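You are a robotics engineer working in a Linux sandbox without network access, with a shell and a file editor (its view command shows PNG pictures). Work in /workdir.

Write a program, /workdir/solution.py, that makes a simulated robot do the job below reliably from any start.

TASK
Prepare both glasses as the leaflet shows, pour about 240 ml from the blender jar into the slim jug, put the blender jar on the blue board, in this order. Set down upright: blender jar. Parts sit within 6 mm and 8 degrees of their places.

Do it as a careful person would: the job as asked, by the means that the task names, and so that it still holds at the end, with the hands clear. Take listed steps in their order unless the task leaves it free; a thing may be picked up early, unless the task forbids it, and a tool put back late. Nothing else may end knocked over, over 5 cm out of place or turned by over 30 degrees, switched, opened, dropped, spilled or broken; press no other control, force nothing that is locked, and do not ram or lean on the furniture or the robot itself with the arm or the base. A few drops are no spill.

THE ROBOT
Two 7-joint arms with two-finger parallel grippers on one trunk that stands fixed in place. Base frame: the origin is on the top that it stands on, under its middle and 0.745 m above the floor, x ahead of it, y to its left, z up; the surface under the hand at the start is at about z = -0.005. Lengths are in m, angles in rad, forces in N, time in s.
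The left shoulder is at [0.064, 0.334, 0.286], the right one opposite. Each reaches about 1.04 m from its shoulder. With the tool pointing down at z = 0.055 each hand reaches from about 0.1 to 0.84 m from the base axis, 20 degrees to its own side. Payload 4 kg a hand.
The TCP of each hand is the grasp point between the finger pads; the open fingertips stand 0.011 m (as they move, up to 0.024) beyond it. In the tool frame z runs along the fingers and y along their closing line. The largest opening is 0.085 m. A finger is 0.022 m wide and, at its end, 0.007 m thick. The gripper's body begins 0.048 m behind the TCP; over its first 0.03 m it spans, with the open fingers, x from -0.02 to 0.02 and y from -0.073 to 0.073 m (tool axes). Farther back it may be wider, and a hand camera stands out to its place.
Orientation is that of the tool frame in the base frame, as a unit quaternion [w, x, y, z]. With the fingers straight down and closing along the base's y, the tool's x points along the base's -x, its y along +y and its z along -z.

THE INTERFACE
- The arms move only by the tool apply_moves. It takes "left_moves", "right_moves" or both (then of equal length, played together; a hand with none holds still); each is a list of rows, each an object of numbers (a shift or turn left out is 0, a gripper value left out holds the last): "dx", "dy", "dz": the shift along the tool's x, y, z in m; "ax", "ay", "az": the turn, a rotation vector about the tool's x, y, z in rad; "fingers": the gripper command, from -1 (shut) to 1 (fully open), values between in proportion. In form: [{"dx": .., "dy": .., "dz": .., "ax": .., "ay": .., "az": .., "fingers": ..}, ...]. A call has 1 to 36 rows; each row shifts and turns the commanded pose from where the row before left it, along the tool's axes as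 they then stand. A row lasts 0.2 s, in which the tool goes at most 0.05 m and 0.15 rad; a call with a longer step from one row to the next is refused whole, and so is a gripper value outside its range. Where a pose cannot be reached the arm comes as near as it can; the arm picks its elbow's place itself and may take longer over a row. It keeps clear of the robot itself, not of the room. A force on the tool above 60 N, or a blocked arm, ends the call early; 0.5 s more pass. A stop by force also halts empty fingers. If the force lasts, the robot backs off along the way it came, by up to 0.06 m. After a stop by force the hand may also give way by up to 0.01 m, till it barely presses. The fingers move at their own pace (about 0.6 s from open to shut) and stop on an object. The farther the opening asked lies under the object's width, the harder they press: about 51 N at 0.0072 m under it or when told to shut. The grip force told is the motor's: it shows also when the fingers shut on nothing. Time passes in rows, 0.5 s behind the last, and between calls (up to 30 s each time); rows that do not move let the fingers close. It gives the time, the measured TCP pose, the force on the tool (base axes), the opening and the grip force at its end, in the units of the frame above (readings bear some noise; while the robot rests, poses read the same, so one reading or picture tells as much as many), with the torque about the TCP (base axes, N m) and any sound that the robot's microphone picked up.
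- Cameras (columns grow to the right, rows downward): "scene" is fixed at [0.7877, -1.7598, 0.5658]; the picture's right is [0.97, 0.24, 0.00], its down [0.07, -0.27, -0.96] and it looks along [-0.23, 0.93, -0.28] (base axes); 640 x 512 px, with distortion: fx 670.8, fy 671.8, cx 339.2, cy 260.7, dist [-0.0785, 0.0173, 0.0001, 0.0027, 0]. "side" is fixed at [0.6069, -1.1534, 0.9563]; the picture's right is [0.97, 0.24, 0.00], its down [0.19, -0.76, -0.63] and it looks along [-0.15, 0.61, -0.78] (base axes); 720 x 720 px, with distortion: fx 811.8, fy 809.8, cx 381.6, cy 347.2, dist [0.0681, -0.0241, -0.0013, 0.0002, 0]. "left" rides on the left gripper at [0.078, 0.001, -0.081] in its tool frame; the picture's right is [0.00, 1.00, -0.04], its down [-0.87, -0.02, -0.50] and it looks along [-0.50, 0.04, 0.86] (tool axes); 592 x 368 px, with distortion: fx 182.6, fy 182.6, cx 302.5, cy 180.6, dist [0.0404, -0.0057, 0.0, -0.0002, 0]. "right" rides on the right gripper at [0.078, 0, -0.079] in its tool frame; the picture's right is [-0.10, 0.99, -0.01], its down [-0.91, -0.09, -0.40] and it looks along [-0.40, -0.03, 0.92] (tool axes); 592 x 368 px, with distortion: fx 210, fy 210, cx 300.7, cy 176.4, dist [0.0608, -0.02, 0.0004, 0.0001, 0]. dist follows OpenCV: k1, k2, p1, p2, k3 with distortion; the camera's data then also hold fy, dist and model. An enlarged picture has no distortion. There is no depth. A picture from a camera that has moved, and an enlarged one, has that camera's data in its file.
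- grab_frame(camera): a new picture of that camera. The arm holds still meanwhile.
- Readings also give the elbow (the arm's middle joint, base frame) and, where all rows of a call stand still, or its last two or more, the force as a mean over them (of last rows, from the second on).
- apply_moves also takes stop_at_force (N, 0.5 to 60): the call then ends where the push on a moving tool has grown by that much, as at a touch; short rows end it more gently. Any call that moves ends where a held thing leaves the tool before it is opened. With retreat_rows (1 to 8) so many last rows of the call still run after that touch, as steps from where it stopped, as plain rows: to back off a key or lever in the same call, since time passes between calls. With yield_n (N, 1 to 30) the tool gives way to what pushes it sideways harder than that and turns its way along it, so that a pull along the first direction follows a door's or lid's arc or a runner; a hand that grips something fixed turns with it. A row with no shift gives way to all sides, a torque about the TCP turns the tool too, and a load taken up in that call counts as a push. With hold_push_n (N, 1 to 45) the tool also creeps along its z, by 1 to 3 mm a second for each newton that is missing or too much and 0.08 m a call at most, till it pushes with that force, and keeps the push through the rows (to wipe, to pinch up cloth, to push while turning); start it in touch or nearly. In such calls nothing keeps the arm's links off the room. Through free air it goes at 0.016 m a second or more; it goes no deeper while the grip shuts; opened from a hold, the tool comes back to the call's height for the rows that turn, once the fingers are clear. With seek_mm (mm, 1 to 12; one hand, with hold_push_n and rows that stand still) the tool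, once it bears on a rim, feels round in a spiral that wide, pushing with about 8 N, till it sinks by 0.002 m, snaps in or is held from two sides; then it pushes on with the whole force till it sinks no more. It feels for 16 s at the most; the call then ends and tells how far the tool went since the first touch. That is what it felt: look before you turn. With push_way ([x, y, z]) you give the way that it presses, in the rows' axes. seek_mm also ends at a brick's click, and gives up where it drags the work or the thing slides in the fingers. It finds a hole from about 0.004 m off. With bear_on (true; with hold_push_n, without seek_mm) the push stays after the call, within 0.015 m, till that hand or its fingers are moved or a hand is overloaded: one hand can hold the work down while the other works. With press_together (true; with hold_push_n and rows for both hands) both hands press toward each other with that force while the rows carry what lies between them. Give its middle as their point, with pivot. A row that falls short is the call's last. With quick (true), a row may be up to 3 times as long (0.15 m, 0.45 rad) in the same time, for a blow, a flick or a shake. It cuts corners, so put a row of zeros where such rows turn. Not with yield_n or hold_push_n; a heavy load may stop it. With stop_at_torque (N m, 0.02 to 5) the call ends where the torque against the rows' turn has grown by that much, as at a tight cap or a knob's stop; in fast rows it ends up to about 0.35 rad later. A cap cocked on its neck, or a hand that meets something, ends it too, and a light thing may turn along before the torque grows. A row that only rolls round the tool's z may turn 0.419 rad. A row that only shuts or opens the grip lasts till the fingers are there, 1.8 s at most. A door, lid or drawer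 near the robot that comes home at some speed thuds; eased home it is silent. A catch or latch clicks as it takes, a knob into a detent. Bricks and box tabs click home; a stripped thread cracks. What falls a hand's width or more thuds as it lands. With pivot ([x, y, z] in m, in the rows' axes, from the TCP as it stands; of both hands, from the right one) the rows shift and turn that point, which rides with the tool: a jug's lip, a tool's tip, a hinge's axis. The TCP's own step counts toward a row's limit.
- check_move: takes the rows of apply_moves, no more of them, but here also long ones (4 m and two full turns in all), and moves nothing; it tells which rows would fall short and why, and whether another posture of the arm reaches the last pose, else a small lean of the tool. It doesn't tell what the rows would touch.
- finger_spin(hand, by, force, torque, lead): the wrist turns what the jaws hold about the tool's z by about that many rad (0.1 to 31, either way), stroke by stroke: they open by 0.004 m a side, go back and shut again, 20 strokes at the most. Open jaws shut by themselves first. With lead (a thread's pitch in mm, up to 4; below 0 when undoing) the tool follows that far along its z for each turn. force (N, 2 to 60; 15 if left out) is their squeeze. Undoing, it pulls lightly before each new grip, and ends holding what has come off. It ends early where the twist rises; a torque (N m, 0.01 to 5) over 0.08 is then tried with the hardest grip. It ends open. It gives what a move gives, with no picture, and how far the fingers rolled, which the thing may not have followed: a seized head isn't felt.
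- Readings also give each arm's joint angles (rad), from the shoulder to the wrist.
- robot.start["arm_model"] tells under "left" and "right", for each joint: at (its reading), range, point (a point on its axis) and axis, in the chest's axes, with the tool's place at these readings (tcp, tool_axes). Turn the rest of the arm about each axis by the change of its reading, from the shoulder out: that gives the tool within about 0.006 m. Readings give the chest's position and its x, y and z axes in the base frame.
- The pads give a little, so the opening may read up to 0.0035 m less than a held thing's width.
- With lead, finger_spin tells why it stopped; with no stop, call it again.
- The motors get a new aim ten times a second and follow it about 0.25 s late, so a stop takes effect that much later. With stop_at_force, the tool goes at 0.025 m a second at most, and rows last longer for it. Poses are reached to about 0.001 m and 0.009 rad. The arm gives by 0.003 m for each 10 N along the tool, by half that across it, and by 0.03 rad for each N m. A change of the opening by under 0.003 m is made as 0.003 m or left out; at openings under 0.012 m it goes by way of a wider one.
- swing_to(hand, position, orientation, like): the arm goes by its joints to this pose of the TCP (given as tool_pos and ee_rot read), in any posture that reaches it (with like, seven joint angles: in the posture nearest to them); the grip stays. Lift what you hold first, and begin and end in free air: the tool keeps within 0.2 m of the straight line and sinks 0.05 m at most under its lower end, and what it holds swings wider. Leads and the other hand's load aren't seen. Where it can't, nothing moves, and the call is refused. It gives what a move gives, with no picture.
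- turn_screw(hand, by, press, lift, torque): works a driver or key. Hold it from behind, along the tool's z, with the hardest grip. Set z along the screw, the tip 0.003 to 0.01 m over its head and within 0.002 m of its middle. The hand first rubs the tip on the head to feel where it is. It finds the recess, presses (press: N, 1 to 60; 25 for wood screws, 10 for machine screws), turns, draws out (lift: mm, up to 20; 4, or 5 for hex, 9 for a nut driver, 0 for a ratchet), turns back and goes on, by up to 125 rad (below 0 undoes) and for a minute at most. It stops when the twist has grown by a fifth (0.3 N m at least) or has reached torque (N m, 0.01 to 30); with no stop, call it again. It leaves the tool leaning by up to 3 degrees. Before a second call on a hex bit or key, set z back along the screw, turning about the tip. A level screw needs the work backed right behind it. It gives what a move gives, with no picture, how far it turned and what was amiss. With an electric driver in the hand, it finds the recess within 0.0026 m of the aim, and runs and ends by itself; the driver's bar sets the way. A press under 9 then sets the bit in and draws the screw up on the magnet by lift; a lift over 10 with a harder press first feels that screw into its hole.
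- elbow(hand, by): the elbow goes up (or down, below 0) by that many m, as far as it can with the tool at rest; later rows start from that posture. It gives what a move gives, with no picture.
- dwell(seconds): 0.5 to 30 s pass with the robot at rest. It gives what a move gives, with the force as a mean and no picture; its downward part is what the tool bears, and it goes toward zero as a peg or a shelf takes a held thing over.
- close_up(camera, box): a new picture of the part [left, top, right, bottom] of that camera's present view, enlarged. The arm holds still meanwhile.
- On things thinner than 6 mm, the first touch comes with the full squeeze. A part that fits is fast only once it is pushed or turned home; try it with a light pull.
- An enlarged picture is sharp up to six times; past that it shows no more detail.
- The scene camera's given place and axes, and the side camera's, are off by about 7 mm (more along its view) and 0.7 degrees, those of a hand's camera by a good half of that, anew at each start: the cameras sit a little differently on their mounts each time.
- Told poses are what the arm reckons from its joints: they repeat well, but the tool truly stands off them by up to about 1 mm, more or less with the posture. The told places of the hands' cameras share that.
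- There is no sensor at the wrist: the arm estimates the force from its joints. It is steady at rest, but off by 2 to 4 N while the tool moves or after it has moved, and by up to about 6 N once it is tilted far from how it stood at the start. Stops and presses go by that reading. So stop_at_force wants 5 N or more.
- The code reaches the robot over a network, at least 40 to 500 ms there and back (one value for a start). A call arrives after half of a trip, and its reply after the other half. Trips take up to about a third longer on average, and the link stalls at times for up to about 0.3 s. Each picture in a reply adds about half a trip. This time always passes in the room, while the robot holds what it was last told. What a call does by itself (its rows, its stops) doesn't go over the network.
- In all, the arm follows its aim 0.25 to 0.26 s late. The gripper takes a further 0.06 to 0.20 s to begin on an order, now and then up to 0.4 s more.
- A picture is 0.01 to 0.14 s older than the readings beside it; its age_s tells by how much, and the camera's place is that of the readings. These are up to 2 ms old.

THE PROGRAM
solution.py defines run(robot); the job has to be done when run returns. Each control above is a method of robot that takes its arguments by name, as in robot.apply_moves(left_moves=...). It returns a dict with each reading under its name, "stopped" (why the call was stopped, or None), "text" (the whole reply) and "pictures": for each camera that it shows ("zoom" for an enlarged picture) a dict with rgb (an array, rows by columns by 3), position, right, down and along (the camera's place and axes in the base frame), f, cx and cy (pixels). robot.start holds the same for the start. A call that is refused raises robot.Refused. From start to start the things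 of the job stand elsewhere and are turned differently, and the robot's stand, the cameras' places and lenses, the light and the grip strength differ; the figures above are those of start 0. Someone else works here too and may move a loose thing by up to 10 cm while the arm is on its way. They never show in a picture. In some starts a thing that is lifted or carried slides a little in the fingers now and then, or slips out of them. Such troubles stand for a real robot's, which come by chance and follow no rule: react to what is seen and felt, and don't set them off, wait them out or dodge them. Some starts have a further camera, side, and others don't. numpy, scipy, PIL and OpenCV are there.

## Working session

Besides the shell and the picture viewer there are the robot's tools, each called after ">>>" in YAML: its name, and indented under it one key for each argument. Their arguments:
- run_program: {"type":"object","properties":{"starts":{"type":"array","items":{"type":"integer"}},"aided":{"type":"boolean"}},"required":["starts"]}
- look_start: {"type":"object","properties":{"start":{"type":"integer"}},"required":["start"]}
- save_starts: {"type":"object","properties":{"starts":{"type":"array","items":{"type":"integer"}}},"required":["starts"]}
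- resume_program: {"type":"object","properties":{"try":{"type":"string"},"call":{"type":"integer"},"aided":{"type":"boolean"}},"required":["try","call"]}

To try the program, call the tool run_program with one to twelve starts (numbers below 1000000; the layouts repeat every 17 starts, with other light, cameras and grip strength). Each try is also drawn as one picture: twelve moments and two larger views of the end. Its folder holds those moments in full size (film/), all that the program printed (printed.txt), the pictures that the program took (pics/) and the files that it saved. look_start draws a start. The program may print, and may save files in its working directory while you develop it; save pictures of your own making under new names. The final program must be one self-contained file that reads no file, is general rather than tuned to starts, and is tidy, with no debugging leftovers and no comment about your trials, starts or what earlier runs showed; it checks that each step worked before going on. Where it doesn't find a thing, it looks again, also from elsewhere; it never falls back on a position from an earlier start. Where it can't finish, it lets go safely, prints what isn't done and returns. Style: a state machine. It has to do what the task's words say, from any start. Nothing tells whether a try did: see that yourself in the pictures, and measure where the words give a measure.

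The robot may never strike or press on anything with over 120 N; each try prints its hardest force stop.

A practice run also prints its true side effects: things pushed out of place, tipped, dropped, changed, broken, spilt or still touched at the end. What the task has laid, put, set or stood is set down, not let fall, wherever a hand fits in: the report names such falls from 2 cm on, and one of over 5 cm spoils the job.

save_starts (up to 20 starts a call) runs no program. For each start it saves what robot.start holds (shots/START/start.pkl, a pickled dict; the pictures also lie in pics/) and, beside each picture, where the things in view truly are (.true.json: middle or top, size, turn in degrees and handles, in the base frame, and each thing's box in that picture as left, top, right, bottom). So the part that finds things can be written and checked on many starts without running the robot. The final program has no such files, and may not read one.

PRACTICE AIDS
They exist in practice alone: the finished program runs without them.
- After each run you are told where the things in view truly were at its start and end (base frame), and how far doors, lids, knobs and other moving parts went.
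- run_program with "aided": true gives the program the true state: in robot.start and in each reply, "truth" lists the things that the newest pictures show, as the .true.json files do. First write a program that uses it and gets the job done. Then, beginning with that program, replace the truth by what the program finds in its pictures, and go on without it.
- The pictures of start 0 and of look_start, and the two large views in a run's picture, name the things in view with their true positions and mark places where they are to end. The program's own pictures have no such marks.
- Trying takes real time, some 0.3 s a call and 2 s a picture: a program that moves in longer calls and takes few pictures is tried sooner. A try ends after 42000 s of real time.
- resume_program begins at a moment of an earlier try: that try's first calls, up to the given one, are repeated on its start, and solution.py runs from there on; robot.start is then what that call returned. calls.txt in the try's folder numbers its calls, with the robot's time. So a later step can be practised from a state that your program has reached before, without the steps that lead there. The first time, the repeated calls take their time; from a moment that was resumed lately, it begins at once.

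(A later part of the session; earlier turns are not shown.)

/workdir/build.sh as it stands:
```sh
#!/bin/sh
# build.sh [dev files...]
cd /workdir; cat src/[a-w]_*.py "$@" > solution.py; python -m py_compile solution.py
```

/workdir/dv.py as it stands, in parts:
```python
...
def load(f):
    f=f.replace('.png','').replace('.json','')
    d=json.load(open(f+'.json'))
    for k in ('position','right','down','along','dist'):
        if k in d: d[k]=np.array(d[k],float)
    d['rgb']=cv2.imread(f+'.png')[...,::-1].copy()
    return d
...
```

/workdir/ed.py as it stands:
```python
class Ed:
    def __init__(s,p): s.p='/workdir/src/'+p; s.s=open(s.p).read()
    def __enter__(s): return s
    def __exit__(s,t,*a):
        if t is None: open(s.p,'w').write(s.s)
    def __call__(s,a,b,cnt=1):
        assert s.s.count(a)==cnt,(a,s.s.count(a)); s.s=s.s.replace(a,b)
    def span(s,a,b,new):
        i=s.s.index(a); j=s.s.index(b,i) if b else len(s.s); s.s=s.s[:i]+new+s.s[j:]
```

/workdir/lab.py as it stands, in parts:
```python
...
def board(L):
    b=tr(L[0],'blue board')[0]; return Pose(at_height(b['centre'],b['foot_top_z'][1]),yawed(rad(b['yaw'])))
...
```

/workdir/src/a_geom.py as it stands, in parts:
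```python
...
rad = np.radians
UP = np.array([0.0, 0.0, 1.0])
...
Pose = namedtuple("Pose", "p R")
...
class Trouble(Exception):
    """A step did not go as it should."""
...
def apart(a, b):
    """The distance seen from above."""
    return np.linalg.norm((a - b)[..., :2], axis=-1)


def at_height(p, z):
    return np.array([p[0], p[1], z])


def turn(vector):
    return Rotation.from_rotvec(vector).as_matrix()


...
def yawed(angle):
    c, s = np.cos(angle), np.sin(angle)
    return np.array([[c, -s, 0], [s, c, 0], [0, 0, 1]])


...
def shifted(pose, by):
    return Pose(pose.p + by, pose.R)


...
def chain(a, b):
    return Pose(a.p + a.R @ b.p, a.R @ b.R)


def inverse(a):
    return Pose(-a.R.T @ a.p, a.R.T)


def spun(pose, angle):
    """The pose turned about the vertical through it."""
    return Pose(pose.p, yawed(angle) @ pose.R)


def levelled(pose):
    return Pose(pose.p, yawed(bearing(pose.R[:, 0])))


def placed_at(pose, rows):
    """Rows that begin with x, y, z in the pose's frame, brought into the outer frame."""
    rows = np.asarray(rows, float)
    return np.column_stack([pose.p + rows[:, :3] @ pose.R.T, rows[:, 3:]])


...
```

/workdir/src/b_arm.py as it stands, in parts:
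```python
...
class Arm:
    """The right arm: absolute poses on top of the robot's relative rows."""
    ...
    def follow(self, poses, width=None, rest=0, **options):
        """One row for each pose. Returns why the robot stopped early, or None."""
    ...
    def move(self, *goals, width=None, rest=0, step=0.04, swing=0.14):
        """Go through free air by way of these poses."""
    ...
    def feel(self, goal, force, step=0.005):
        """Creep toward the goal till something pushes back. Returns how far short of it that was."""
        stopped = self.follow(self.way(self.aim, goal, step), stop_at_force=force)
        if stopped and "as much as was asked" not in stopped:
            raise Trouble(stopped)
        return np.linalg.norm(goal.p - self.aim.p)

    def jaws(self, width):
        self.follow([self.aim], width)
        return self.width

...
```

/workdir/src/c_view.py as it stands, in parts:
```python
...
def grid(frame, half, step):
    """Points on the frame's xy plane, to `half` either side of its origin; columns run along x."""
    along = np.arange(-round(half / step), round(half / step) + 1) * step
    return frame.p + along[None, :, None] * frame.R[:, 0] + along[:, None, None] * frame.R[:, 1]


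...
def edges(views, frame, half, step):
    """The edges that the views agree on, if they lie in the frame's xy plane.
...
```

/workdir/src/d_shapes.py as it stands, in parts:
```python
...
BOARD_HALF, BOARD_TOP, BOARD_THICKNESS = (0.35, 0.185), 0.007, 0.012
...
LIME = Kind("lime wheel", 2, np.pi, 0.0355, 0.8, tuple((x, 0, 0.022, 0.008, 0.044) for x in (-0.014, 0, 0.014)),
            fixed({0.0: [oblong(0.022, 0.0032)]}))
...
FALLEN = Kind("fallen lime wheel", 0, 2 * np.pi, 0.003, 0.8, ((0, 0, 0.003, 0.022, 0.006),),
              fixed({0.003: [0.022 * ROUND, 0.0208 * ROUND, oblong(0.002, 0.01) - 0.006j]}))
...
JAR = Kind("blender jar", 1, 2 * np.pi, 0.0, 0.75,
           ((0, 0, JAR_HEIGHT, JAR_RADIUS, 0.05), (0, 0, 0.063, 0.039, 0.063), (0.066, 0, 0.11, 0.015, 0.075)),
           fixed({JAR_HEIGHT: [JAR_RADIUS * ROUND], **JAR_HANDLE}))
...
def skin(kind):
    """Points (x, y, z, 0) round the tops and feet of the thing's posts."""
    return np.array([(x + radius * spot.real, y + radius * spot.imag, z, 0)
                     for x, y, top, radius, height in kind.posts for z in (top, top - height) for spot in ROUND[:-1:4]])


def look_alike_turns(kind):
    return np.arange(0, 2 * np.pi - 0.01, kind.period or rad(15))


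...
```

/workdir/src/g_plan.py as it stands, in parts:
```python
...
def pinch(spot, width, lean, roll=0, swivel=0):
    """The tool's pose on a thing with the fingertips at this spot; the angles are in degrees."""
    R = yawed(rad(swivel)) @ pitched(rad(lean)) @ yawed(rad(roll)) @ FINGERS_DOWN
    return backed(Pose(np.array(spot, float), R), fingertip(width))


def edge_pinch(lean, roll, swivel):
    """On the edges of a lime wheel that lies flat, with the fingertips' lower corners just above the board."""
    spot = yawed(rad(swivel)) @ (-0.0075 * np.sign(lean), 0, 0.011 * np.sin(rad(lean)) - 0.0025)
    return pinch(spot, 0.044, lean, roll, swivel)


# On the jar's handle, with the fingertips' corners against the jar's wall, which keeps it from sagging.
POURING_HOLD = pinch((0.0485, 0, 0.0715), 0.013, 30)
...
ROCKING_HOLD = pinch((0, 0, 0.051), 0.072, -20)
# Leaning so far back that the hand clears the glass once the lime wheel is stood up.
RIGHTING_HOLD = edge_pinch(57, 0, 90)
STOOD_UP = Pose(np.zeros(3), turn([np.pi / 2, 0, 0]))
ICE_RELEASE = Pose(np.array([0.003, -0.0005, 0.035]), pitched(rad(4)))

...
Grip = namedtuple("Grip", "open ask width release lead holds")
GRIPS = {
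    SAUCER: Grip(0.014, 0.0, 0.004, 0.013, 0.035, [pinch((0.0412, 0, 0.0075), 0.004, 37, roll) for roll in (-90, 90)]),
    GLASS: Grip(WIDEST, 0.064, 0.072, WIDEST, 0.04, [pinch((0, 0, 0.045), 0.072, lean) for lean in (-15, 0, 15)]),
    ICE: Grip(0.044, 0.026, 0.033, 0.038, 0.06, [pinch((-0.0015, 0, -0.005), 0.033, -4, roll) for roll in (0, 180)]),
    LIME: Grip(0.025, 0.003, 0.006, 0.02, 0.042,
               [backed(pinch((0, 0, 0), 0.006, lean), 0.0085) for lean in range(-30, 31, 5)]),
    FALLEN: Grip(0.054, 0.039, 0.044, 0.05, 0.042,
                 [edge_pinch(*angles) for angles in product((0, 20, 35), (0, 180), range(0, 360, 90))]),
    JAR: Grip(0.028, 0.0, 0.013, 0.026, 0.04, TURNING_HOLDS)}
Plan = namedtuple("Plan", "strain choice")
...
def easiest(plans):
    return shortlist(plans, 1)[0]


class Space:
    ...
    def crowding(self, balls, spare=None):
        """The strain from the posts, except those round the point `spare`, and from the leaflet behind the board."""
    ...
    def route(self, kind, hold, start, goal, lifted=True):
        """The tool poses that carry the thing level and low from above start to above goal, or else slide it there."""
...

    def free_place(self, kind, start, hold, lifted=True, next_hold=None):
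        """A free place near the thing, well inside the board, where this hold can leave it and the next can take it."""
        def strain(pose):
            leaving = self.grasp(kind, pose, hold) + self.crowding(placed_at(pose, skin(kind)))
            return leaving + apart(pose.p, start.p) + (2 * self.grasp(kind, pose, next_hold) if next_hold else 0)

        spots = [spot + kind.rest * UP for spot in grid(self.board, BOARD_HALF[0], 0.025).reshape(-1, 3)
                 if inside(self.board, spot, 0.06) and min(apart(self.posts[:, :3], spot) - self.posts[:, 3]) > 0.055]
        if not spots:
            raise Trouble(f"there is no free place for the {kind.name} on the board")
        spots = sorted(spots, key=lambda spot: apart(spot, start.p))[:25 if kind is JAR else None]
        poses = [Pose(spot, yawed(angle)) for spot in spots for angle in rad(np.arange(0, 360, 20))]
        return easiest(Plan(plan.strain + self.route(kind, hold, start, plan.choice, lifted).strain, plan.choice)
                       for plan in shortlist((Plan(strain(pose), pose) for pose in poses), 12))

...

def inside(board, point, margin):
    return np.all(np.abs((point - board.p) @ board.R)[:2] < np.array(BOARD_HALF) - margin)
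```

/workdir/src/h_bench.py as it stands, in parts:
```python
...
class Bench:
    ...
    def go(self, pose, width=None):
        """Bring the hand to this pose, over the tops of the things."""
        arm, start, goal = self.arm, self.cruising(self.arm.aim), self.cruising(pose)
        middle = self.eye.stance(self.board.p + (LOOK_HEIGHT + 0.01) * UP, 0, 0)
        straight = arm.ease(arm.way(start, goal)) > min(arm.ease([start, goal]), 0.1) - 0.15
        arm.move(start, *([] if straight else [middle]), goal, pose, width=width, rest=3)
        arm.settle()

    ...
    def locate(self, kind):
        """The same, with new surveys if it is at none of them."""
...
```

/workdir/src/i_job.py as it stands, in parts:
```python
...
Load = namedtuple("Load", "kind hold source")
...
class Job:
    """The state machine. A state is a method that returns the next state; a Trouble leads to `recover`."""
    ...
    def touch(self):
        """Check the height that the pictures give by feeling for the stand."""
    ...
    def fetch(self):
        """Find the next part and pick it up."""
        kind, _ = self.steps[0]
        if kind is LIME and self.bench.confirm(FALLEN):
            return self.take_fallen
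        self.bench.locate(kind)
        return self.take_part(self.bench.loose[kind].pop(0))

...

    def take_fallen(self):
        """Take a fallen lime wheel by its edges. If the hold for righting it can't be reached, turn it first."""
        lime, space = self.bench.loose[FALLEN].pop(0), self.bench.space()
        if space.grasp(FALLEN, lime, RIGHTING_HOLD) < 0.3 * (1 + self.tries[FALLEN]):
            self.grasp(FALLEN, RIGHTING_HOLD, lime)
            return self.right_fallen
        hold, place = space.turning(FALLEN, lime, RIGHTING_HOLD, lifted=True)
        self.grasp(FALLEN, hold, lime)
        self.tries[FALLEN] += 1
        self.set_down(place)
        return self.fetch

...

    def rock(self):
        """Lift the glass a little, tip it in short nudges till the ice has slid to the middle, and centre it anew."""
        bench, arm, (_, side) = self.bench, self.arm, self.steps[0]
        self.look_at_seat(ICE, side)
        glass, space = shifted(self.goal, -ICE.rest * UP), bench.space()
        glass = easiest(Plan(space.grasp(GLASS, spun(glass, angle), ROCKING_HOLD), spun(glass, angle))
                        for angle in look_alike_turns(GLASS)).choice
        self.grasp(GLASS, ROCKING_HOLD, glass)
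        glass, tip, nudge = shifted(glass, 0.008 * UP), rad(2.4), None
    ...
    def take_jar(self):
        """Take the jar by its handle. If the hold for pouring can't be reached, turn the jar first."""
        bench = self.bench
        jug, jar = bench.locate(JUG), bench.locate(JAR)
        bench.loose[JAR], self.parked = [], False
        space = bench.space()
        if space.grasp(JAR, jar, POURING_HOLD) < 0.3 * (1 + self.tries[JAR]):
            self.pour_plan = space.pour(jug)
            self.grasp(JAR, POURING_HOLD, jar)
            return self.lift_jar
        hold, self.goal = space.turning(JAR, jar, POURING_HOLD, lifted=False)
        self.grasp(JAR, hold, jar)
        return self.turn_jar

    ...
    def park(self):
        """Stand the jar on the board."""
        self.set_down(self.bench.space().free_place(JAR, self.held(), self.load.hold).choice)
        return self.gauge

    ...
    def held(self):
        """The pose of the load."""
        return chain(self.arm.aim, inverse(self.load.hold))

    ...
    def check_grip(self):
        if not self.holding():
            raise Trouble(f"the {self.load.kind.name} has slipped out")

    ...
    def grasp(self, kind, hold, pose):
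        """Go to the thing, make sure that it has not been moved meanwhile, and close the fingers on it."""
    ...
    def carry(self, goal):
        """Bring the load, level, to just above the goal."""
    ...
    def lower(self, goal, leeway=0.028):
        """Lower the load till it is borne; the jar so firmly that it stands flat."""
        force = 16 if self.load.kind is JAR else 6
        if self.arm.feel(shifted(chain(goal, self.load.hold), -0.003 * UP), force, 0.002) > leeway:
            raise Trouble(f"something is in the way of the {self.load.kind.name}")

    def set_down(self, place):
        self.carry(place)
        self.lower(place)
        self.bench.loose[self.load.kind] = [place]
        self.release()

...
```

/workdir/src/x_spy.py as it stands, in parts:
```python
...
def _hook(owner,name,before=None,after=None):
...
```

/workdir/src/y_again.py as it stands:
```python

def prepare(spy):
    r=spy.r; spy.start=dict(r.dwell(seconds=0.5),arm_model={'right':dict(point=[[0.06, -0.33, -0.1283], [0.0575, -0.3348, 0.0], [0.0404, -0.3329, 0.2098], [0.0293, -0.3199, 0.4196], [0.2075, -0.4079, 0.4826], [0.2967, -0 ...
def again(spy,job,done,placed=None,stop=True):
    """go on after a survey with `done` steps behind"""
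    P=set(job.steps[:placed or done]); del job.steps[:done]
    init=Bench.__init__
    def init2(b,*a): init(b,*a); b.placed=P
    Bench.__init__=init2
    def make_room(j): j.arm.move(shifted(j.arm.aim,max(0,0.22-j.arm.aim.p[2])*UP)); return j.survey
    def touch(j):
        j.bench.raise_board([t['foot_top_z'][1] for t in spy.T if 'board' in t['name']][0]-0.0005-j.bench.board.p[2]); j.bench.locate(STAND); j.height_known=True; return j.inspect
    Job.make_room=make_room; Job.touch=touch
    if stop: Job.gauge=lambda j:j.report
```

View /workdir/tmp/pick.png

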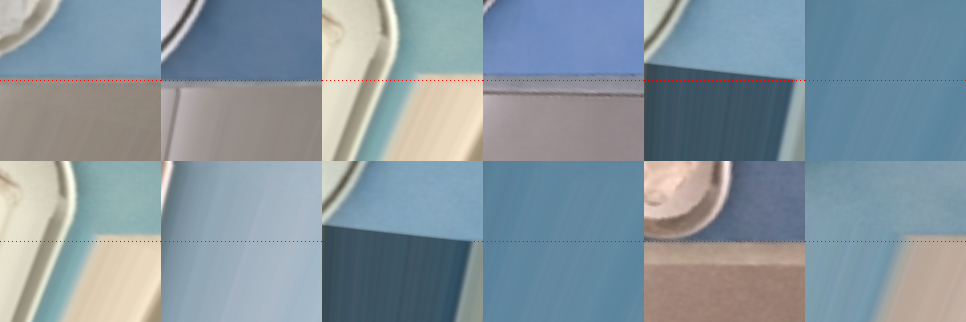

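```bash
cd /workdir && cat > /tmp/e3.py <<'EOF'
from ed import Ed
with Ed('g_plan.py') as e:
    e.span('def edge_pinch(','# On the jar\'s handle','')
    e('''# Leaning so far back that the hand clears the glass once the lime wheel is stood up.
RIGHTING_HOLD = edge_pinch(57, 0, 90)
STOOD_UP = Pose(np.zeros(3), turn([np.pi / 2, 0, 0]))
''','''# With one finger under the end of a fallen lime wheel that juts over the board's edge, and once that is pinched.
OVERHANG = 0.012
SCOOPING_HOLD, SCOOPED_HOLD = pinch((0, 0.0053, 0.001), 0.025, 50, 90, 90), pinch((0, 0, 0.013), 0.006, 0)
''')
    e('''    FALLEN: Grip(0.054, 0.039, 0.044, 0.05, 0.042,
                 [edge_pinch(*angles) for angles in product((0, 20, 35), (0, 180), range(0, 360, 90))]),
''','''    # Only along its cut does a lime wheel bear a squeeze on its edges.
    FALLEN: Grip(0.054, 0.039, 0.044, 0.05, 0.042,
                 [pinch((-0.0075 * np.sign(lean), 0, 0.011 * np.sin(rad(abs(lean))) - 0.0025), 0.044, lean, roll)
                  for lean in (-20, 0, 20) for roll in (0, 180)]),
''')
    e.span('    def free_place(','def inside(','''    def free_places(self, near):
        """Poses, turned every way, on the nearest free spots well inside the board."""
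        spots = [spot for spot in grid(self.board, BOARD_HALF[0], 0.025).reshape(-1, 3)
                 if inside(self.board, spot, 0.06) and min(apart(self.posts[:, :3], spot) - self.posts[:, 3]) > 0.055]
        if not spots:
            raise Trouble("there is no free place on the board")
        return [Pose(spot, yawed(angle)) for spot in sorted(spots, key=lambda spot: apart(spot, near))[:25]
                for angle in rad(np.arange(0, 360, 20))]

    def edge_places(self):
        """Poses in which the closed end of a fallen lime wheel juts over the board's front edge."""
        return [chain(self.board, Pose(np.array([x, 0.022 - OVERHANG - BOARD_HALF[1], FALLEN.rest]), yawed(np.pi)))
                for x in np.arange(-0.3, 0.31, 0.02)]

    def best_place(self, kind, start, hold, places, next_hold=None, lifted=True):
        """The place where this hold can best leave the thing and the next can take it."""
        def strain(pose):
            leaving = self.grasp(kind, pose, hold) + self.crowding(placed_at(pose, skin(kind)))
            return leaving + apart(pose.p, start.p) + (2 * self.grasp(kind, pose, next_hold) if next_hold else 0)

        return easiest(Plan(plan.strain + self.route(kind, hold, start, plan.choice, lifted).strain, plan.choice)
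                       for plan in shortlist((Plan(strain(pose), pose) for pose in places), 12))

    def turning(self, kind, start, places, next_hold, lifted):
        """A hold, and a place to bring the thing to with it, so that the next hold can be reached."""
        holds = shortlist((Plan(self.grasp(kind, start, hold), hold) for hold in GRIPS[kind].holds), 3)
        ends = [self.best_place(kind, start, hold, places, next_hold, lifted) for _, hold in holds]
        return easiest(Plan(a.strain + b.strain, (a.choice, b.choice)) for a, b in zip(holds, ends)).choice


''')
    e("LIME: Grip(0.025, 0.003, 0.006","LIME: Grip(0.025, 0.0042, 0.006")
with Ed('i_job.py') as e:
    e("return self.take_fallen","return self.shift_fallen")
    e.span('    def take_fallen(self):','    def rock(self):','''    def shift_fallen(self):
        """Take a fallen lime wheel by its edges, and lay it so that it juts over the board's edge."""
        lime, space = self.bench.loose[FALLEN].pop(0), self.bench.space()
        hold, place = space.turning(FALLEN, lime, space.edge_places(), SCOOPING_HOLD, lifted=True)
        self.grasp(FALLEN, hold, lime)
        self.set_down(place)
        return self.scoop

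    def scoop(self):
        """Raise the jutting end of the lime wheel on one finger till the wheel is in line with both, and pinch it."""
        arm, lime, space = self.arm, self.bench.locate(FALLEN), self.bench.space()
        self.bench.loose[FALLEN] = []
        tool, inward = chain(lime, SCOOPING_HOLD), -lime.R[:, 1]
        self.bench.go(shifted(tool, 0.01 * UP - 0.012 * inward), GRIPS[LIME].open)
        arm.move(shifted(tool, -0.012 * inward), step=0.004)
        arm.feel(tool, 5, 0.002)
        arm.move(shifted(arm.aim, 0.007 * UP), shifted(arm.aim, 0.02 * UP + 0.012 * inward), step=0.004)
        arm.jaws(GRIPS[LIME].ask)
        self.load = Load(LIME, SCOOPED_HOLD, shifted(space.free_places(lime.p)[0], 0.022 * UP))
        arm.move(shifted(arm.aim, 0.015 * UP), step=0.005)
        self.check_grip()
        goals = [spun(self.goal, angle) for angle in look_alike_turns(LIME)]
        self.goal = min(goals, key=lambda goal: space.grasp(LIME, goal, SCOOPED_HOLD))
        return self.place

''')
    e("space.turning(JAR, jar, POURING_HOLD, lifted=False)","space.turning(JAR, jar, space.free_places(jar.p), POURING_HOLD, lifted=False)")
    e('''        self.set_down(self.bench.space().free_place(JAR, self.held(), self.load.hold).choice)
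''','''        space, jar = self.bench.space(), self.held()
        self.set_down(space.best_place(JAR, jar, self.load.hold, space.free_places(jar.p)).choice)
''')
EOF
PYTHONPATH=. python /tmp/e3.py && cat > src/y_lime.py <<'EOF'

def tweak(spy,job):
    again(spy,job,6); arm=job.arm; touch=Job.touch
    def touch2(j):
        r=touch(j); t=[t for t in spy.T if 'lime' in t['name'] and t['tilt']>45][0]
        j.bench.loose[FALLEN]=[Pose(at_height(t['centre'],j.bench.board.p[2]+0.003),yawed(rad(t['yaw'])))]; return r
    Job.touch=touch2
    for nm in ('shift_fallen','scoop'): _hook(Job,nm,lambda j,nm=nm:(setattr(spy,'tag',nm),print(nm.upper(),spy.n)))
    def show(tag):
        spy.close_up(camera='right',box=[220,150,380,270])
        t=min([t for t in spy.T if 'lime' in t['name']],key=lambda t:np.linalg.norm(t['centre']-arm.pose.p))
        print(' ',tag,spy.n,((arm.pose.p-arm.aim.p)*1000).round(1),arm.width,arm.squeeze,arm.force,t['tilt'],t['yaw'],t['foot_top_z'],'in tool',((t['centre']-arm.pose.p)@arm.pose.R*1000).round(1))
    _hook(Arm,'follow',after=lambda r,a,*x,**k:spy.tag=='scoop' and a.pose.p[2]<0.1 and show('row'))
    _hook(Job,'slot_in',lambda *a:show('over'),lambda *a:show('in'))
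MOST_TROUBLES=1
EOF
./build.sh src/x_spy.py src/y_again.py src/y_lime.py; sed -n 1,22p src/g_plan.py
```

```text
# ---------------------------------------------------------------- grips and ways

def pinch(spot, width, lean, roll=0, swivel=0):
    """The tool's pose on a thing with the fingertips at this spot; the angles are in degrees."""
    R = yawed(rad(swivel)) @ pitched(rad(lean)) @ yawed(rad(roll)) @ FINGERS_DOWN
    return backed(Pose(np.array(spot, float), R), fingertip(width))


# On the jar's handle, with the fingertips' corners against the jar's wall, which keeps it from sagging.
POURING_HOLD = pinch((0.0485, 0, 0.0715), 0.013, 30)
TURNING_HOLDS = [backed(pinch((0.071, 0, 0.099), 0.013, lean, roll), -0.02)
                 for roll, leans in ((0, range(0, 61, 10)), (180, range(-30, 31, 10))) for lean in leans]
ROCKING_HOLD = pinch((0, 0, 0.051), 0.072, -20)
# With one finger under the end of a fallen lime wheel that juts over the board's edge, and once that is pinched.
OVERHANG = 0.012
SCOOPING_HOLD, SCOOPED_HOLD = pinch((0, 0.0053, 0.001), 0.025, 50, 90, 90), pinch((0, 0, 0.013), 0.006, 0)
ICE_RELEASE = Pose(np.array([0.003, -0.0005, 0.035]), pitched(rad(4)))

# The openings to come with, to ask for, to expect and to leave with; lead: the length of the straight way in and out.
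Grip = namedtuple("Grip", "open ask width release lead holds")
```

>>> resume_program:
  try: "029_start103"
  call: 216
  aided: true

```text
start 103: the program ran to its end; ended at 958 s after 159 calls; force stops 0; side effects: none; picture: runs/038_start103/film.png
truly, at the start (base frame, m): teak glass stand middle [0.483, -0.57, 0.01], turned -54.0 degrees; steel glass saucer middle [0.313, -0.577, 0.011], turned 139.0 degrees; juice glass middle [0.387, -0.373, 0.041], turned -11.0 degrees; big ice cube middle [0.445, -0.728, 0.021], turned 89.0 degrees; lime wheel middle [0.248, -0.37, 0.038], turned -138.0 degrees; steel glass saucer middle [0.212, -0.485, 0.011], turned 163.0 degrees; juice glass middle [0.579, -0.767, 0.041], turned 159.0 degrees; big ice cube middle [0.389, -0.723, 0.021], turned -156.0 degrees; lime wheel middle [0.292, -0.331, 0.038], turned -138.0 degrees; blender jar middle [0.685, -0.66, 0.059], turned 82.0 degrees; slim jug middle [0.59, -0.529, 0.07], turned 148.0 degrees; blue board middle [0.452, -0.577, -0.004], turned -48.0 degrees; basket middle [0.443, 0.07, 0.005], turned 131.0 degrees; napkin middle [0.284, -0.069, 0.005], its own corners [[0.299, -0.122, -0.009], [0.209, -0.076, 0.013], [0.227, -0.078, 0.004], [0.377, -0.075, -0.009]], 29% lying open
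truly, at the end (base frame, m): teak glass stand middle [0.483, -0.57, 0.01], turned -54.0 degrees; steel glass saucer middle [0.519, -0.618, 0.023], turned 103.0 degrees; juice glass middle [0.446, -0.516, 0.057], turned -24.0 degrees; big ice cube middle [0.519, -0.618, 0.037], turned -54.0 degrees; lime wheel middle [0.318, -0.663, 0.023], turned 132.0 degrees; steel glass saucer middle [0.447, -0.519, 0.023], turned 143.0 degrees; juice glass middle [0.519, -0.618, 0.057], turned -152.0 degrees; big ice cube middle [0.446, -0.516, 0.037], turned -51.0 degrees; lime wheel middle [0.443, -0.481, 0.092], turned 97.0 degrees; blender jar middle [0.685, -0.66, 0.059], turned 82.0 degrees; slim jug middle [0.59, -0.529, 0.07], turned 148.0 degrees; blue board middle [0.453, -0.577, -0.004], turned -48.0 degrees; oval ice dish middle [0.417, -0.73, 0.008], turned -175.0 degrees; small steel cup middle [0.27, -0.35, 0.022], turned -48.0 degrees; juice leaflet middle [0.691, -0.344, 0.123], turned -47.0 degrees; napkin middle [0.284, -0.069, 0.005], its own corners [[0.299, -0.122, -0.009], [0.209, -0.076, 0.013], [0.227, -0.078, 0.004], [0.377, -0.075, -0.009]], 29% lying open
truly, parts that move: yellow sweet box right front ear turns from 90 (shut) to 0 (open) degrees: -0 at the start, -0 to -0 on the way, -0 at the end; yellow sweet box right side turns from 90 (shut) to 0 (open) degrees: 0 at the start, 0 to 0 on the way, 0 at the end
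```

```bash
cd /workdir && cut -c1-160 runs/038_start103/printed.txt | sed -n 7,75p
```

```text
FETCH 24 t608 lime wheel0
   26 fit fallen lime wheel 1.31 [-2.4  0.6] 0 true[ 2.4 -0.6  0.5] y-0 t90
SHIFT_FALLEN 26
   29 fit fallen lime wheel 1.29 [1.7 0.3] -0 true[ 0.7 -1.   0.5] y0 t90
   31 grasp b0 s0 f0 w 0.0436 19.2 F [1.1 0.2 0.8] true[ 1.4 -1.   0.2] y-0 t90 j3 -1.0
   33 carry b0 s0 f0 w 0.0432 18.2 F [ 1.4 -0.3 -0.7] true[ 1.  -0.1  6. ] y-0 t90 j3 -0.5
   34 short 3.4
   34 lower b0 s0 f0 w 0.0432 18.0 F [ 0.  -1.2  0.7] true[ 0.6 -0.5  6.1] y-0 t90 j3 -0.4
SCOOP 36
   38 fit fallen lime wheel 1.30 [ 1.2 -1. ] -1 true[-0.9  1.   0.5] y0 t90
  row 40 [-0.8 -0.5  0.2] 0.0248 0.0 [ 2.6  0.8 -1.6] 90 131.0 [0.002, 0.009] in tool [-1.   2.9 44.2]
  row 42 [ 0.5 -0.5  0.3] 0.0248 0.1 [ 2.3  1.7 -1.7] 90 131.0 [0.002, 0.009] in tool [ 0.   9.8 37. ]
  row 44 [-0.2 -0.7  0.2] 0.0248 0.0 [ 0.3  0.2 -1.5] 90 131.0 [0.002, 0.009] in tool [-0.4  2.6 28.3]
  row 46 [ 0.3 -0.2  0.1] 0.0252 0.0 [ 1.8  0.8 -1.4] 63 131.0 [0.0, 0.027] in tool [-0.2 -5.2 35.9]
  row 48 [ 0.1 -0.2 -0.1] 0.0059 43.9 [ 2.   0.9 -1.1] 52 131.0 [0.0, 0.033] in tool [-0.5  0.5 37.7]
  row 50 [-0.1 -0.8  0.4] 0.0059 44.5 [ 1.6 -0.4 -2.5] 52 131.0 [0.015, 0.048] in tool [ 0.4  0.  37.9]
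PLACE 50 t671 lime wheel0
!!STOP 51 674.3 stopped in row 8 (right hand): the held thing left the tool; the commanded pose is now the measured one
place: stopped in row 8 (right hand): the held thing left the tool; the commanded pose is now the measured one
RECOVER 51 t674 lime wheel0
   71 survey stand:2 blender jar:2 ice dish:3 slim jug:2 lime wheel:6 lime wheel:421 saucer:2 glass:2 glass:2 saucer:2 ice cube:2 ice cube:1
   73 fit glass 1.34 [0.4 2.3] -0 true[ 0.6 -0.   0. ] y0 t0
FETCH 73 t736 lime wheel0
   77 fit fallen lime wheel 0.21 [7.6 7.6] -50 true[-217.8  203.6   33.5] y-156 t0
   81 fit fallen lime wheel 0.35 [-1.6  1.1] 10 true[ 87.7 144.9  18.5] y-55 t0
   83 fit lime wheel 1.53 [2.1 5. ] -90 true[-0.3 -0.8  1. ] y0 t0
   83 strain 0.47
   85 fit lime wheel 1.49 [-4.9  0.9] -1 true[ 5.2 -0.   1. ] y1 t0
   87 grasp b-30 s0 f0 w 0.0059 44.6 F [-1.4 -1.   2.1] true[ 0.4 -0.3  1.3] y0 t0 j3 -0.4
PLACE 87 t774 lime wheel0
   89 carry b-30 s0 f0 w 0.0059 44.3 F [ 0.5  1.1 -1.3] true[-0.1 -0.1  1.6] y0 t0 j3 -0.0
  over 90 [ 0.7 -0.1  0.4] 0.0059 44.3 [ 0.5  1.1 -1.3] 0 98.0 [0.113, 0.159] in tool [-0.7 -0.1 31.5]
   92 slot_in b-30 s0 f0 w 0.0059 44.4 F [ 1.3  1.3 -0.7] true[0.4 0.7 1. ] y0 t0 j3 -0.0
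  in 93 [0.6 1.5 1. ] 0.0059 44.4 [ 1.3  1.3 -0.7] 0 98.0 [0.07, 0.116] in tool [-0.8  0.7 32.2]
   97 fit glass 1.20 [-1.9  3.3] -0 true[ 0.7 -0.6  0. ] y0 t0
   97 fit lime wheel 1.21 [ 0.7 -1.1] -0 true[-1.6 -0.3  0. ] y-0 t0
   99 fit stand 0.84 [-0.4  0.1] -1 true[ 2.6 -0.9  0.5] y-0 t0
   103 fit glass 1.31 [-0.2  0.1] -0 true[ 0.8 -0.4  0. ] y-0 t0
FETCH 103 t814 lime wheel1
   105 fit lime wheel 0.00 [-20.5 -21.2] 7 true[-372.7  161.5  -14. ] y-7 t0
   107 fit lime wheel 0.00 [-20.5 -21.1] 7 true[-348.9  128.   -14. ] y-7 t0
   109 fit lime wheel 0.00 [-20.5 -21.2] 7 true[-398.8  193.2  -14. ] y-7 t0
   125 survey stand:2 blender jar:2 ice dish:5 slim jug:1 lime wheel:27 saucer:2 glass:1 lime wheel:4 glass:3 saucer:1 ice cube:1 ice cube:3
   127 fit lime wheel 0.58 [-12.4 -21.2] -34 true[-5.7  1.4 55. ] y-0 t0
   129 fit lime wheel 0.00 [-20.3 -21.3] 7 true[-399.8  173.1  -14. ] y-7 t0
   131 fit lime wheel 0.00 [-20.3 -21.3] 7 true[-429.3  209.3  -14. ] y-7 t0
   147 survey stand:2 blender jar:2 ice dish:4 slim jug:1 lime wheel:34 saucer:2 glass:2 lime wheel:4 glass:3 saucer:2 ice cube:2 ice cube:3
   149 fit lime wheel 0.61 [ 18.7 -14. ] -33 true[-10.5   0.   55. ] y-1 t0
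   153 fit lime wheel 0.00 [-20.4 -21.3] 7 true[-382.6  118.2  -14. ] y-7 t0
   155 fit lime wheel 0.00 [-20.5 -21.1] 7 true[-404.1  153.2  -14. ] y-7 t0
fetch: no lime wheel is found
GIVE_UP 155 t953 lime wheel1
WITHDRAW 155 t953 lime wheel1
Not done: the right lime wheel is not in its place; the left lime wheel is not in its place; the left ice cube is not in its place; the right ice cube is not in
END saucer true[-0.4  0.9  0. ] y0 t0 true[-2.   0.9  0. ] y-0 t0
END glass true[-3.4  1.8 -0.5] y-0 t0 true[-2.   0.9 -0.5] y0 t0
END ice cube true[-3.4  1.8 -0. ] y3 t0 true[-2.   0.9 -0. ] y0 t0
END lime wheel true[ 4.  -0.5 -0.5] y1 t0 true[-161.4   96.    -0.5] y-59 t0
END [('jar', 0, 0.059), ('jug', 0, 0.07)]
FIN 156 958.1 50.669351264
                                                                                                                                                                
```

```bash
cd /workdir && sed -i 's/LIME: Grip(0.025, 0.0042, 0.006/LIME: Grip(0.025, 0.003, 0.006/' src/g_plan.py && cat > src/y_edge.py <<'EOF'

_tw=tweak
def tweak(spy,job):
    _tw(spy,job); follow=Arm.follow; arm=job.arm
    def follow2(a,poses,*x,**k):
        if job.load and job.load.hold is SCOOPED_HOLD and spy.tag=='place' and a.pose.p[2]<0.09 and not k:
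            for i in range(0,len(poses),2):
                r=follow(a,poses[i:i+2]); spy.close_up(camera='right',box=[220,130,380,250])
                t=min([t for t in spy.T if 'lime' in t['name']],key=lambda t:np.linalg.norm(t['centre']-arm.pose.p))
                print('   step',i,arm.width,arm.squeeze,t['tilt'],t['foot_top_z'],((t['centre']-arm.pose.p)@arm.pose.R*1000).round(1))
                if r: break
            return r
        return follow(a,poses,*x,**k)
    Arm.follow=follow2
MOST_TROUBLES=0
EOF
./build.sh src/x_spy.py src/y_again.py src/y_lime.py src/y_edge.py
```

```text
(no output)
```

>>> resume_program:
  try: "029_start103"
  call: 216
  aided: true

```text
start 103: the program ran to its end; ended at 798 s after 106 calls; force stops 0; side effects: none; picture: runs/039_start103/film.png
truly, at the start (base frame, m): teak glass stand middle [0.483, -0.57, 0.01], turned -54.0 degrees; steel glass saucer middle [0.313, -0.577, 0.011], turned 139.0 degrees; juice glass middle [0.387, -0.373, 0.041], turned -11.0 degrees; big ice cube middle [0.445, -0.728, 0.021], turned 89.0 degrees; lime wheel middle [0.248, -0.37, 0.038], turned -138.0 degrees; steel glass saucer middle [0.212, -0.485, 0.011], turned 163.0 degrees; juice glass middle [0.579, -0.767, 0.041], turned 159.0 degrees; big ice cube middle [0.389, -0.723, 0.021], turned -156.0 degrees; lime wheel middle [0.292, -0.331, 0.038], turned -138.0 degrees; blender jar middle [0.685, -0.66, 0.059], turned 82.0 degrees; slim jug middle [0.59, -0.529, 0.07], turned 148.0 degrees; blue board middle [0.452, -0.577, -0.004], turned -48.0 degrees; basket middle [0.443, 0.07, 0.005], turned 131.0 degrees; napkin middle [0.284, -0.069, 0.005], its own corners [[0.299, -0.122, -0.009],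 [0.209, -0.076, 0.013], [0.227, -0.078, 0.004], [0.377, -0.075, -0.009]], 29% lying open
truly, at the end (base frame, m): teak glass stand middle [0.483, -0.57, 0.01], turned -54.0 degrees; steel glass saucer middle [0.519, -0.618, 0.023], turned 103.0 degrees; juice glass middle [0.447, -0.517, 0.057], turned -24.0 degrees; big ice cube middle [0.522, -0.619, 0.037], turned -54.0 degrees; lime wheel middle [0.444, -0.482, 0.092], turned -84.0 degrees; steel glass saucer middle [0.447, -0.519, 0.023], turned 143.0 degrees; juice glass middle [0.521, -0.619, 0.057], turned -152.0 degrees; big ice cube middle [0.446, -0.517, 0.037], turned -51.0 degrees; lime wheel middle [0.553, -0.632, 0.092], turned 156.0 degrees; blender jar middle [0.685, -0.66, 0.059], turned 82.0 degrees; slim jug middle [0.59, -0.529, 0.07], turned 148.0 degrees; blue board middle [0.453, -0.577, -0.004], turned -48.0 degrees; oval ice dish middle [0.417, -0.73, 0.008], turned -175.0 degrees; mango sweet middle [0.806, -0.592, 0.034], turned 133.0 degrees; juice leaflet middle [0.691, -0.344, 0.123], turned -47.0 degrees; small steel cup middle [0.27, -0.35, 0.022], turned -48.0 degrees
truly, parts that move: yellow sweet box right front ear turns from 90 (shut) to 0 (open) degrees: -0 at the start, -0 to -0 on the way, -0 at the end
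```

```bash
cd /workdir && cut -c1-160 runs/039_start103/printed.txt | sed -n 10,48p
```

```text
   29 fit fallen lime wheel 1.29 [2.1 0.5] -0 true[ 0.4 -1.2  0.5] y0 t90
   31 grasp b0 s0 f0 w 0.0436 18.8 F [-0.8  0.3 -0.2] true[ 2.1 -1.2  0.1] y0 t90 j3 -1.0
   33 carry b0 s0 f0 w 0.0436 19.0 F [ 0.3 -0.2 -0.6] true[1.2 0.2 0. ] y-0 t90 j3 -0.5
   34 short 3.3
   34 lower b0 s0 f0 w 0.0436 18.7 F [ 0.8 -0.3  0.7] true[ 1.6 -0.4  0.2] y-0 t90 j3 -0.4
SCOOP 36
   38 fit fallen lime wheel 1.30 [ 2.  -0.8] -0 true[-0.4  1.   0.5] y0 t90
  row 40 [-0.6 -0.4  0.3] 0.0252 0.2 [ 0.9 -0.1 -0.9] 90 131.0 [0.002, 0.009] in tool [-0.7  2.7 44.1]
  row 42 [ 0.5 -0.3  0.2] 0.0252 0.1 [ 2.3 -0.3 -0.8] 90 131.0 [0.002, 0.009] in tool [ 0.2 10.  36.9]
  row 44 [-0.6 -0.3  0. ] 0.0252 0.1 [ 0.8  1.2 -2.9] 90 131.0 [0.002, 0.009] in tool [-0.5  3.  28.2]
  row 46 [ 0.1 -0.7  0.3] 0.0252 0.1 [ 2.3  1.  -3.5] 63 132.0 [0.0, 0.027] in tool [-0.2 -5.3 35.9]
  row 48 [-0.1 -0.6  0. ] 0.0059 44.0 [ 2.4  1.  -3.3] 51 132.0 [0.0, 0.034] in tool [-0.1 -0.  37.1]
  row 50 [-0.3 -0.2  0.6] 0.0059 44.7 [ 2.5  1.4 -2.2] 51 132.0 [0.015, 0.049] in tool [-0.6 -0.5 37.4]
PLACE 50 t668 lime wheel0
   step 0 0.0059 44.5 38 [0.02, 0.061] [-0.9  0.1 36.6]
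   step 2 0.0059 44.1 25 [0.028, 0.072] [-0.7 -0.3 37.2]
   step 4 0.0059 44.5 13 [0.038, 0.084] [-1.  -0.7 37.3]
   step 6 0.0059 44.5 1 [0.051, 0.097] [-0.7 -0.3 37.6]
   59 carry b0 s0 f0 w 0.0059 44.6 F [ 0.1 -0.2 -1. ] true[ 0.7  0.5 -4.8] y0 t0 j3 -0.3
  over 60 [ 0.8  0.1 -0.2] 0.0059 44.6 [ 0.1 -0.2 -1. ] 0 -84.0 [0.106, 0.152] in tool [-0.7  0.5 42.2]
   62 short 6.2
   62 slot_in b0 s0 f0 w 0.0059 44.2 F [ 0.7 -0.2  0.4] true[ 1.1 -0.3 -5.2] y0 t0 j3 -0.3
  in 63 [ 1.  -0.4  0. ] 0.0059 44.2 [ 0.7 -0.2  0.4] 0 -84.0 [0.069, 0.115] in tool [-1.1 -0.3 42.6]
   67 fit glass 1.29 [-0.6  1.4] -0 true[ 1. -0.  0.] y0 t0
   67 fit lime wheel 1.24 [ 0.7 -0.9] -1 true[-1.5 -0.5  0. ] y1 t0
   71 fit glass 1.30 [0.  0.4] -0 true[ 0.4 -0.6  0. ] y-0 t0
FETCH 71 t707 lime wheel1
   73 fit lime wheel 1.60 [1.7 4.1] -89 true[-0.2 -0.9  1. ] y-0 t0
   73 strain 1.06
   75 fit lime wheel 1.58 [-3.6  1. ] -2 true[ 3.8 -0.   1. ] y1 t0
   77 grasp b-15 s0 f0 w 0.0059 44.0 F [-0.3 -0.4  1.1] true[-0.1 -0.   0.6] y-0 t1 j3 0.3
PLACE 77 t728 lime wheel1
   79 carry b-15 s0 f0 w 0.0059 44.0 F [-0.3 -0.2  0.1] true[0.2 0.6 0.5] y-0 t0 j3 0.6
  over 80 [ 1.  -0.1  0.5] 0.0059 44.0 [-0.3 -0.2  0.1] 0 156.0 [0.112, 0.158] in tool [-0.3  0.6 32.5]
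   82 slot_in b-15 s0 f0 w 0.0059 44.9 F [ 0.7  0.6 -0.1] true[-0.   0.3  0.7] y-0 t0 j3 0.6
  in 83 [ 1.7 -0.3  1.3] 0.0059 44.9 [ 0.7  0.6 -0.1] 0 156.0 [0.07, 0.116] in tool [-0.2  0.3 32.2]
   87 fit glass 1.26 [2.2 1.6] -0 true[ 0.3 -0.8  0. ] y-0 t0
   87 fit lime wheel 1.55 [ 1.1 -0.3] 1 true[-1.7  0.5  0. ] y-1 t0
   91 fit glass 1.27 [-0.6  1.4] -0 true[1.1 0.  0. ] y0 t0
```

```bash
cd /workdir && cat > /tmp/e4.py <<'EOF'
from ed import Ed
with Ed('i_job.py') as e:
    e('''        self.grasp(FALLEN, hold, lime)
        self.set_down(place)
''','''        self.grasp(FALLEN, hold, lime)
        self.carry(place)
        self.set_down(place)
''')
    e.span('    def scoop(self):','    def rock(self):','''    def scoop(self):
        """Raise the jutting end on one finger, pinch it, and stand the lime wheel on its cut for the usual grip."""
        arm, lime = self.arm, self.bench.locate(FALLEN)
        self.bench.loose[FALLEN] = []
        tool, inward = chain(lime, SCOOPING_HOLD), -lime.R[:, 1]
        self.bench.go(shifted(tool, 0.01 * UP - 0.012 * inward), GRIPS[LIME].open)
        arm.move(shifted(tool, -0.012 * inward), step=0.004)
        arm.feel(tool, 5, 0.002)
        arm.move(shifted(arm.aim, 0.007 * UP), shifted(arm.aim, 0.02 * UP + 0.012 * inward), step=0.004)
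        stood = Pose(lime.p + 0.02 * inward + 0.0185 * UP, levelled(chain(tool, inverse(SCOOPED_HOLD))).R)
        self.load = Load(LIME, SCOOPED_HOLD, stood)
        arm.jaws(GRIPS[LIME].ask)
        self.check_grip()
        arm.move(shifted(arm.aim, 0.01 * UP), chain(shifted(stood, 0.01 * UP), SCOOPED_HOLD), step=0.005)
        self.set_down(stood)
        return self.fetch

''')
    e('''        self.set_down(space.best_place(JAR, jar, self.load.hold, space.free_places(jar.p)).choice)
''','''        place = space.best_place(JAR, jar, self.load.hold, space.free_places(jar.p)).choice
        self.carry(place)
        self.set_down(place)
''')
    e('''    def set_down(self, place):
        self.carry(place)
        self.lower(place)
        self.bench.loose[self.load.kind] = [place]
''','''    def set_down(self, place):
        self.lower(place)
        self.bench.loose[self.load.kind].insert(0, place)
''')
EOF
PYTHONPATH=. python /tmp/e4.py && sed -i 's/MOST_TROUBLES=1/MOST_TROUBLES=2/; /Job.touch=touch2/d' src/y_lime.py && ./build.sh src/x_spy.py src/y_again.py src/y_lime.py
```

```text
(no output)
```

>>> resume_program:
  try: "029_start103"
  call: 216
  aided: true

```text
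start 103: the program ran to its end; ended at 1017 s after 184 calls; force stops 0; side effects: none; picture: runs/040_start103/film.png
truly, at the start (base frame, m): teak glass stand middle [0.483, -0.57, 0.01], turned -54.0 degrees; steel glass saucer middle [0.313, -0.577, 0.011], turned 139.0 degrees; juice glass middle [0.387, -0.373, 0.041], turned -11.0 degrees; big ice cube middle [0.445, -0.728, 0.021], turned 89.0 degrees; lime wheel middle [0.248, -0.37, 0.038], turned -138.0 degrees; steel glass saucer middle [0.212, -0.485, 0.011], turned 163.0 degrees; juice glass middle [0.579, -0.767, 0.041], turned 159.0 degrees; big ice cube middle [0.389, -0.723, 0.021], turned -156.0 degrees; lime wheel middle [0.292, -0.331, 0.038], turned -138.0 degrees; blender jar middle [0.685, -0.66, 0.059], turned 82.0 degrees; slim jug middle [0.59, -0.529, 0.07], turned 148.0 degrees; blue board middle [0.452, -0.577, -0.004], turned -48.0 degrees; basket middle [0.443, 0.07, 0.005], turned 131.0 degrees; napkin middle [0.284, -0.069, 0.005], its own corners [[0.299, -0.122, -0.009], [0.209, -0.076, 0.013], [0.227, -0.078, 0.004], [0.377, -0.075, -0.009]], 29% lying open
truly, at the end (base frame, m): teak glass stand middle [0.483, -0.57, 0.01], turned -54.0 degrees; steel glass saucer middle [0.519, -0.618, 0.023], turned 103.0 degrees; juice glass middle [0.446, -0.516, 0.057], turned -24.0 degrees; big ice cube middle [0.521, -0.619, 0.037], turned -54.0 degrees; lime wheel middle [0.552, -0.631, 0.092], turned 158.0 degrees; steel glass saucer middle [0.447, -0.519, 0.023], turned 143.0 degrees; juice glass middle [0.52, -0.618, 0.057], turned -152.0 degrees; big ice cube middle [0.446, -0.516, 0.037], turned -51.0 degrees; lime wheel middle [0.443, -0.482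, 0.092], turned 96.0 degrees; blender jar middle [0.685, -0.66, 0.059], turned 82.0 degrees; slim jug middle [0.59, -0.529, 0.07], turned 148.0 degrees; blue board middle [0.453, -0.577, -0.004], turned -48.0 degrees; oval ice dish middle [0.417, -0.73, 0.008], turned -175.0 degrees; mango sweet middle [0.806, -0.592, 0.034], turned 133.0 degrees; juice leaflet middle [0.691, -0.344, 0.123], turned -47.0 degrees; small steel cup middle [0.27, -0.35, 0.022], turned -48.0 degrees
truly, parts that move: yellow sweet box right front ear turns from 90 (shut) to 0 (open) degrees: -0 at the start, -0 to -0 on the way, -0 at the end; yellow sweet box right side turns from 90 (shut) to 0 (open) degrees: 0 at the start, 0 to 0 on the way, 0 at the end
```

```bash
cd /workdir && cut -c1-150 runs/040_start103/printed.txt | sed -n '/SHIFT_FALLEN/,$p' | head -50
```

```text
SHIFT_FALLEN 116
   119 fit fallen lime wheel 1.28 [1.7 1.1] -0 true[ 0.9 -1.6  0.5] y0 t90
   121 grasp b0 s0 f0 w 0.0436 19.1 F [ 0.6 -1.2 -0.4] true[ 2.2 -0.8  0.3] y0 t90 j3 -0.0
   123 carry b0 s0 f0 w 0.0436 18.9 F [ 0.  -0.3  0.6] true[1.3 0.4 0.3] y-0 t90 j3 0.7
   124 short 3.2
   124 lower b0 s0 f0 w 0.0436 19.3 F [ 1.3 -0.3  0.3] true[ 1.3 -0.5  0.3] y-0 t90 j3 0.6
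SCOOP 126
   130 fit fallen lime wheel 1.29 [ 1.5 -0.6] -1 true[-0.5  0.6  0.5] y1 t90
  row 132 [-0.4 -0.1  0.3] 0.0252 0.1 [ 3.   1.7 -2.3] 90 131.0 [0.002, 0.009] in tool [-0.8  2.6 44.1]
  row 134 [-0.2 -0.2 -0.4] 0.0252 0.1 [ 3.5  0.1 -1.6] 90 131.0 [0.002, 0.009] in tool [-0.5 10.8 37.1]
  row 136 [-0.3 -0.6 -0.2] 0.0252 0.0 [ 1.3 -0.8 -3.1] 90 131.0 [0.002, 0.009] in tool [-0.3  3.2 28.4]
  row 138 [-0.1  0.4 -0.7] 0.0252 0.0 [ 1.3  0.1 -2.2] 64 131.0 [0.0, 0.026] in tool [-1.3 -5.5 35.8]
  row 140 [-0.5  0.2 -0.3] 0.0059 44.8 [ 1.5 -0.6 -2. ] 52 131.0 [0.0, 0.033] in tool [-0.8  0.3 37. ]
  row 142 [-0.1  0.3 -0.2] 0.0059 44.5 [ 0.4 -0.1  0.8] 1 130.0 [0.009, 0.055] in tool [-1.1 -0.1 38.2]
  row 144 [-0.1 -0.5  0. ] 0.0059 44.7 [1.8 1.5 0. ] 1 130.0 [0.0, 0.046] in tool [-0.7 -0.9 37.9]
   144 short 3.5
   144 lower b0 s0 f0 w 0.0059 44.7 F [1.8 1.5 0. ] true[ 0.7 -0.9 -0.5] y0 t1 j3 0.6
  row 146 [ 0.  -0.4 -0.1] 0.02 0.0 [ 2.   1.6 -0.6] 0 130.0 [0.0, 0.046] in tool [-0.7 -1.1 37.8]
FETCH 147 t929 lime wheel1
   149 fit lime wheel 1.36 [0.1 0.4] -0 true[ 0.9 -1.8  0. ] y0 t0
   149 strain 0.18
   151 fit lime wheel 1.21 [-1.6  1. ] -0 true[0.6 0.8 0. ] y0 t0
   153 grasp b-5 s0 f0 w 0.0059 44.3 F [ 2.2 -1.1  0.1] true[-0.8  1.  -0.4] y0 t1 j3 0.0
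PLACE 153 t946 lime wheel1
   155 carry b-5 s0 f0 w 0.0059 44.6 F [ 0.3 -1.7 -0.7] true[-1.6  0.9  0.2] y0 t0 j3 -0.1
  over 156 [-0.5  1.3  0.8] 0.0059 44.6 [ 0.3 -1.7 -0.7] 0 158.0 [0.112, 0.158] in tool [ 1.5  0.9 32.6]
   158 slot_in b-5 s0 f0 w 0.0059 44.7 F [0.8 0.7 2.1] true[-1.3  0.9 -0.2] y1 t0 j3 -0.1
  in 159 [-0.2  1.2  1.2] 0.0059 44.7 [0.8 0.7 2.1] 0 158.0 [0.069, 0.115] in tool [ 1.3  0.9 33. ]
   165 fit glass 1.29 [ 0.4 -0.8] -0 true[ 0.1 -0.2  0. ] y-0 t0
   165 fit lime wheel 1.61 [0.7 0. ] 1 true[-1.2 -0.1  0. ] y-0 t0
   169 fit glass 1.25 [-2.   2.8] -0 true[ 0.5 -0.3  0. ] y0 t0
   169 fit lime wheel 1.21 [ 0.2 -1.3] -2 true[-1.7 -0.2  0. ] y0 t0
   173 fit glass 1.31 [ 0.7 -0.7] -0 true[-0.2 -0.3  0. ] y-0 t0
   173 fit lime wheel 1.60 [ 0.7 -0. ] 1 true[-1.5  0.1  0. ] y-0 t0
   177 fit glass 1.23 [-1.7  3. ] -0 true[ 0.2 -0.5  0. ] y0 t0
   177 fit ice cube 0.80 [-0.7 -0.1] 1 true[ 0.9 -0.4  0.5] y-0 t0
   181 fit glass 1.29 [ 0.5 -0.7] -0 true[-0.  -0.4  0. ] y-0 t0
   181 fit ice cube 0.81 [1.4 0.1] -2 true[-0.  -0.3  0.5] y1 t0
Not done: the jug is seen to hold 0 ml instead of 240; the blender jar is not seen to stand on the board
END saucer true[-0.4  0.9  0. ] y0 t0 true[-2.   0.9  0. ] y-0 t0
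END glass true[-3.4  1.8 -0.5] y-0 t0 true[-1.4  1.7 -0.5] y0 t0
END ice cube true[-3.4  1.8 -0. ] y3 t0 true[-0.   1.9 -0. ] y0 t0
END lime wheel true[ 3.  -0.4 -0.5] y0 t0 true[-0.8  3.3 -0.5] y2 t0
END [('jug', 0, 0.07), ('jar', 0, 0.059)]
FIN 181 1016.6 51.230869297
                                                                                                                                                      
```

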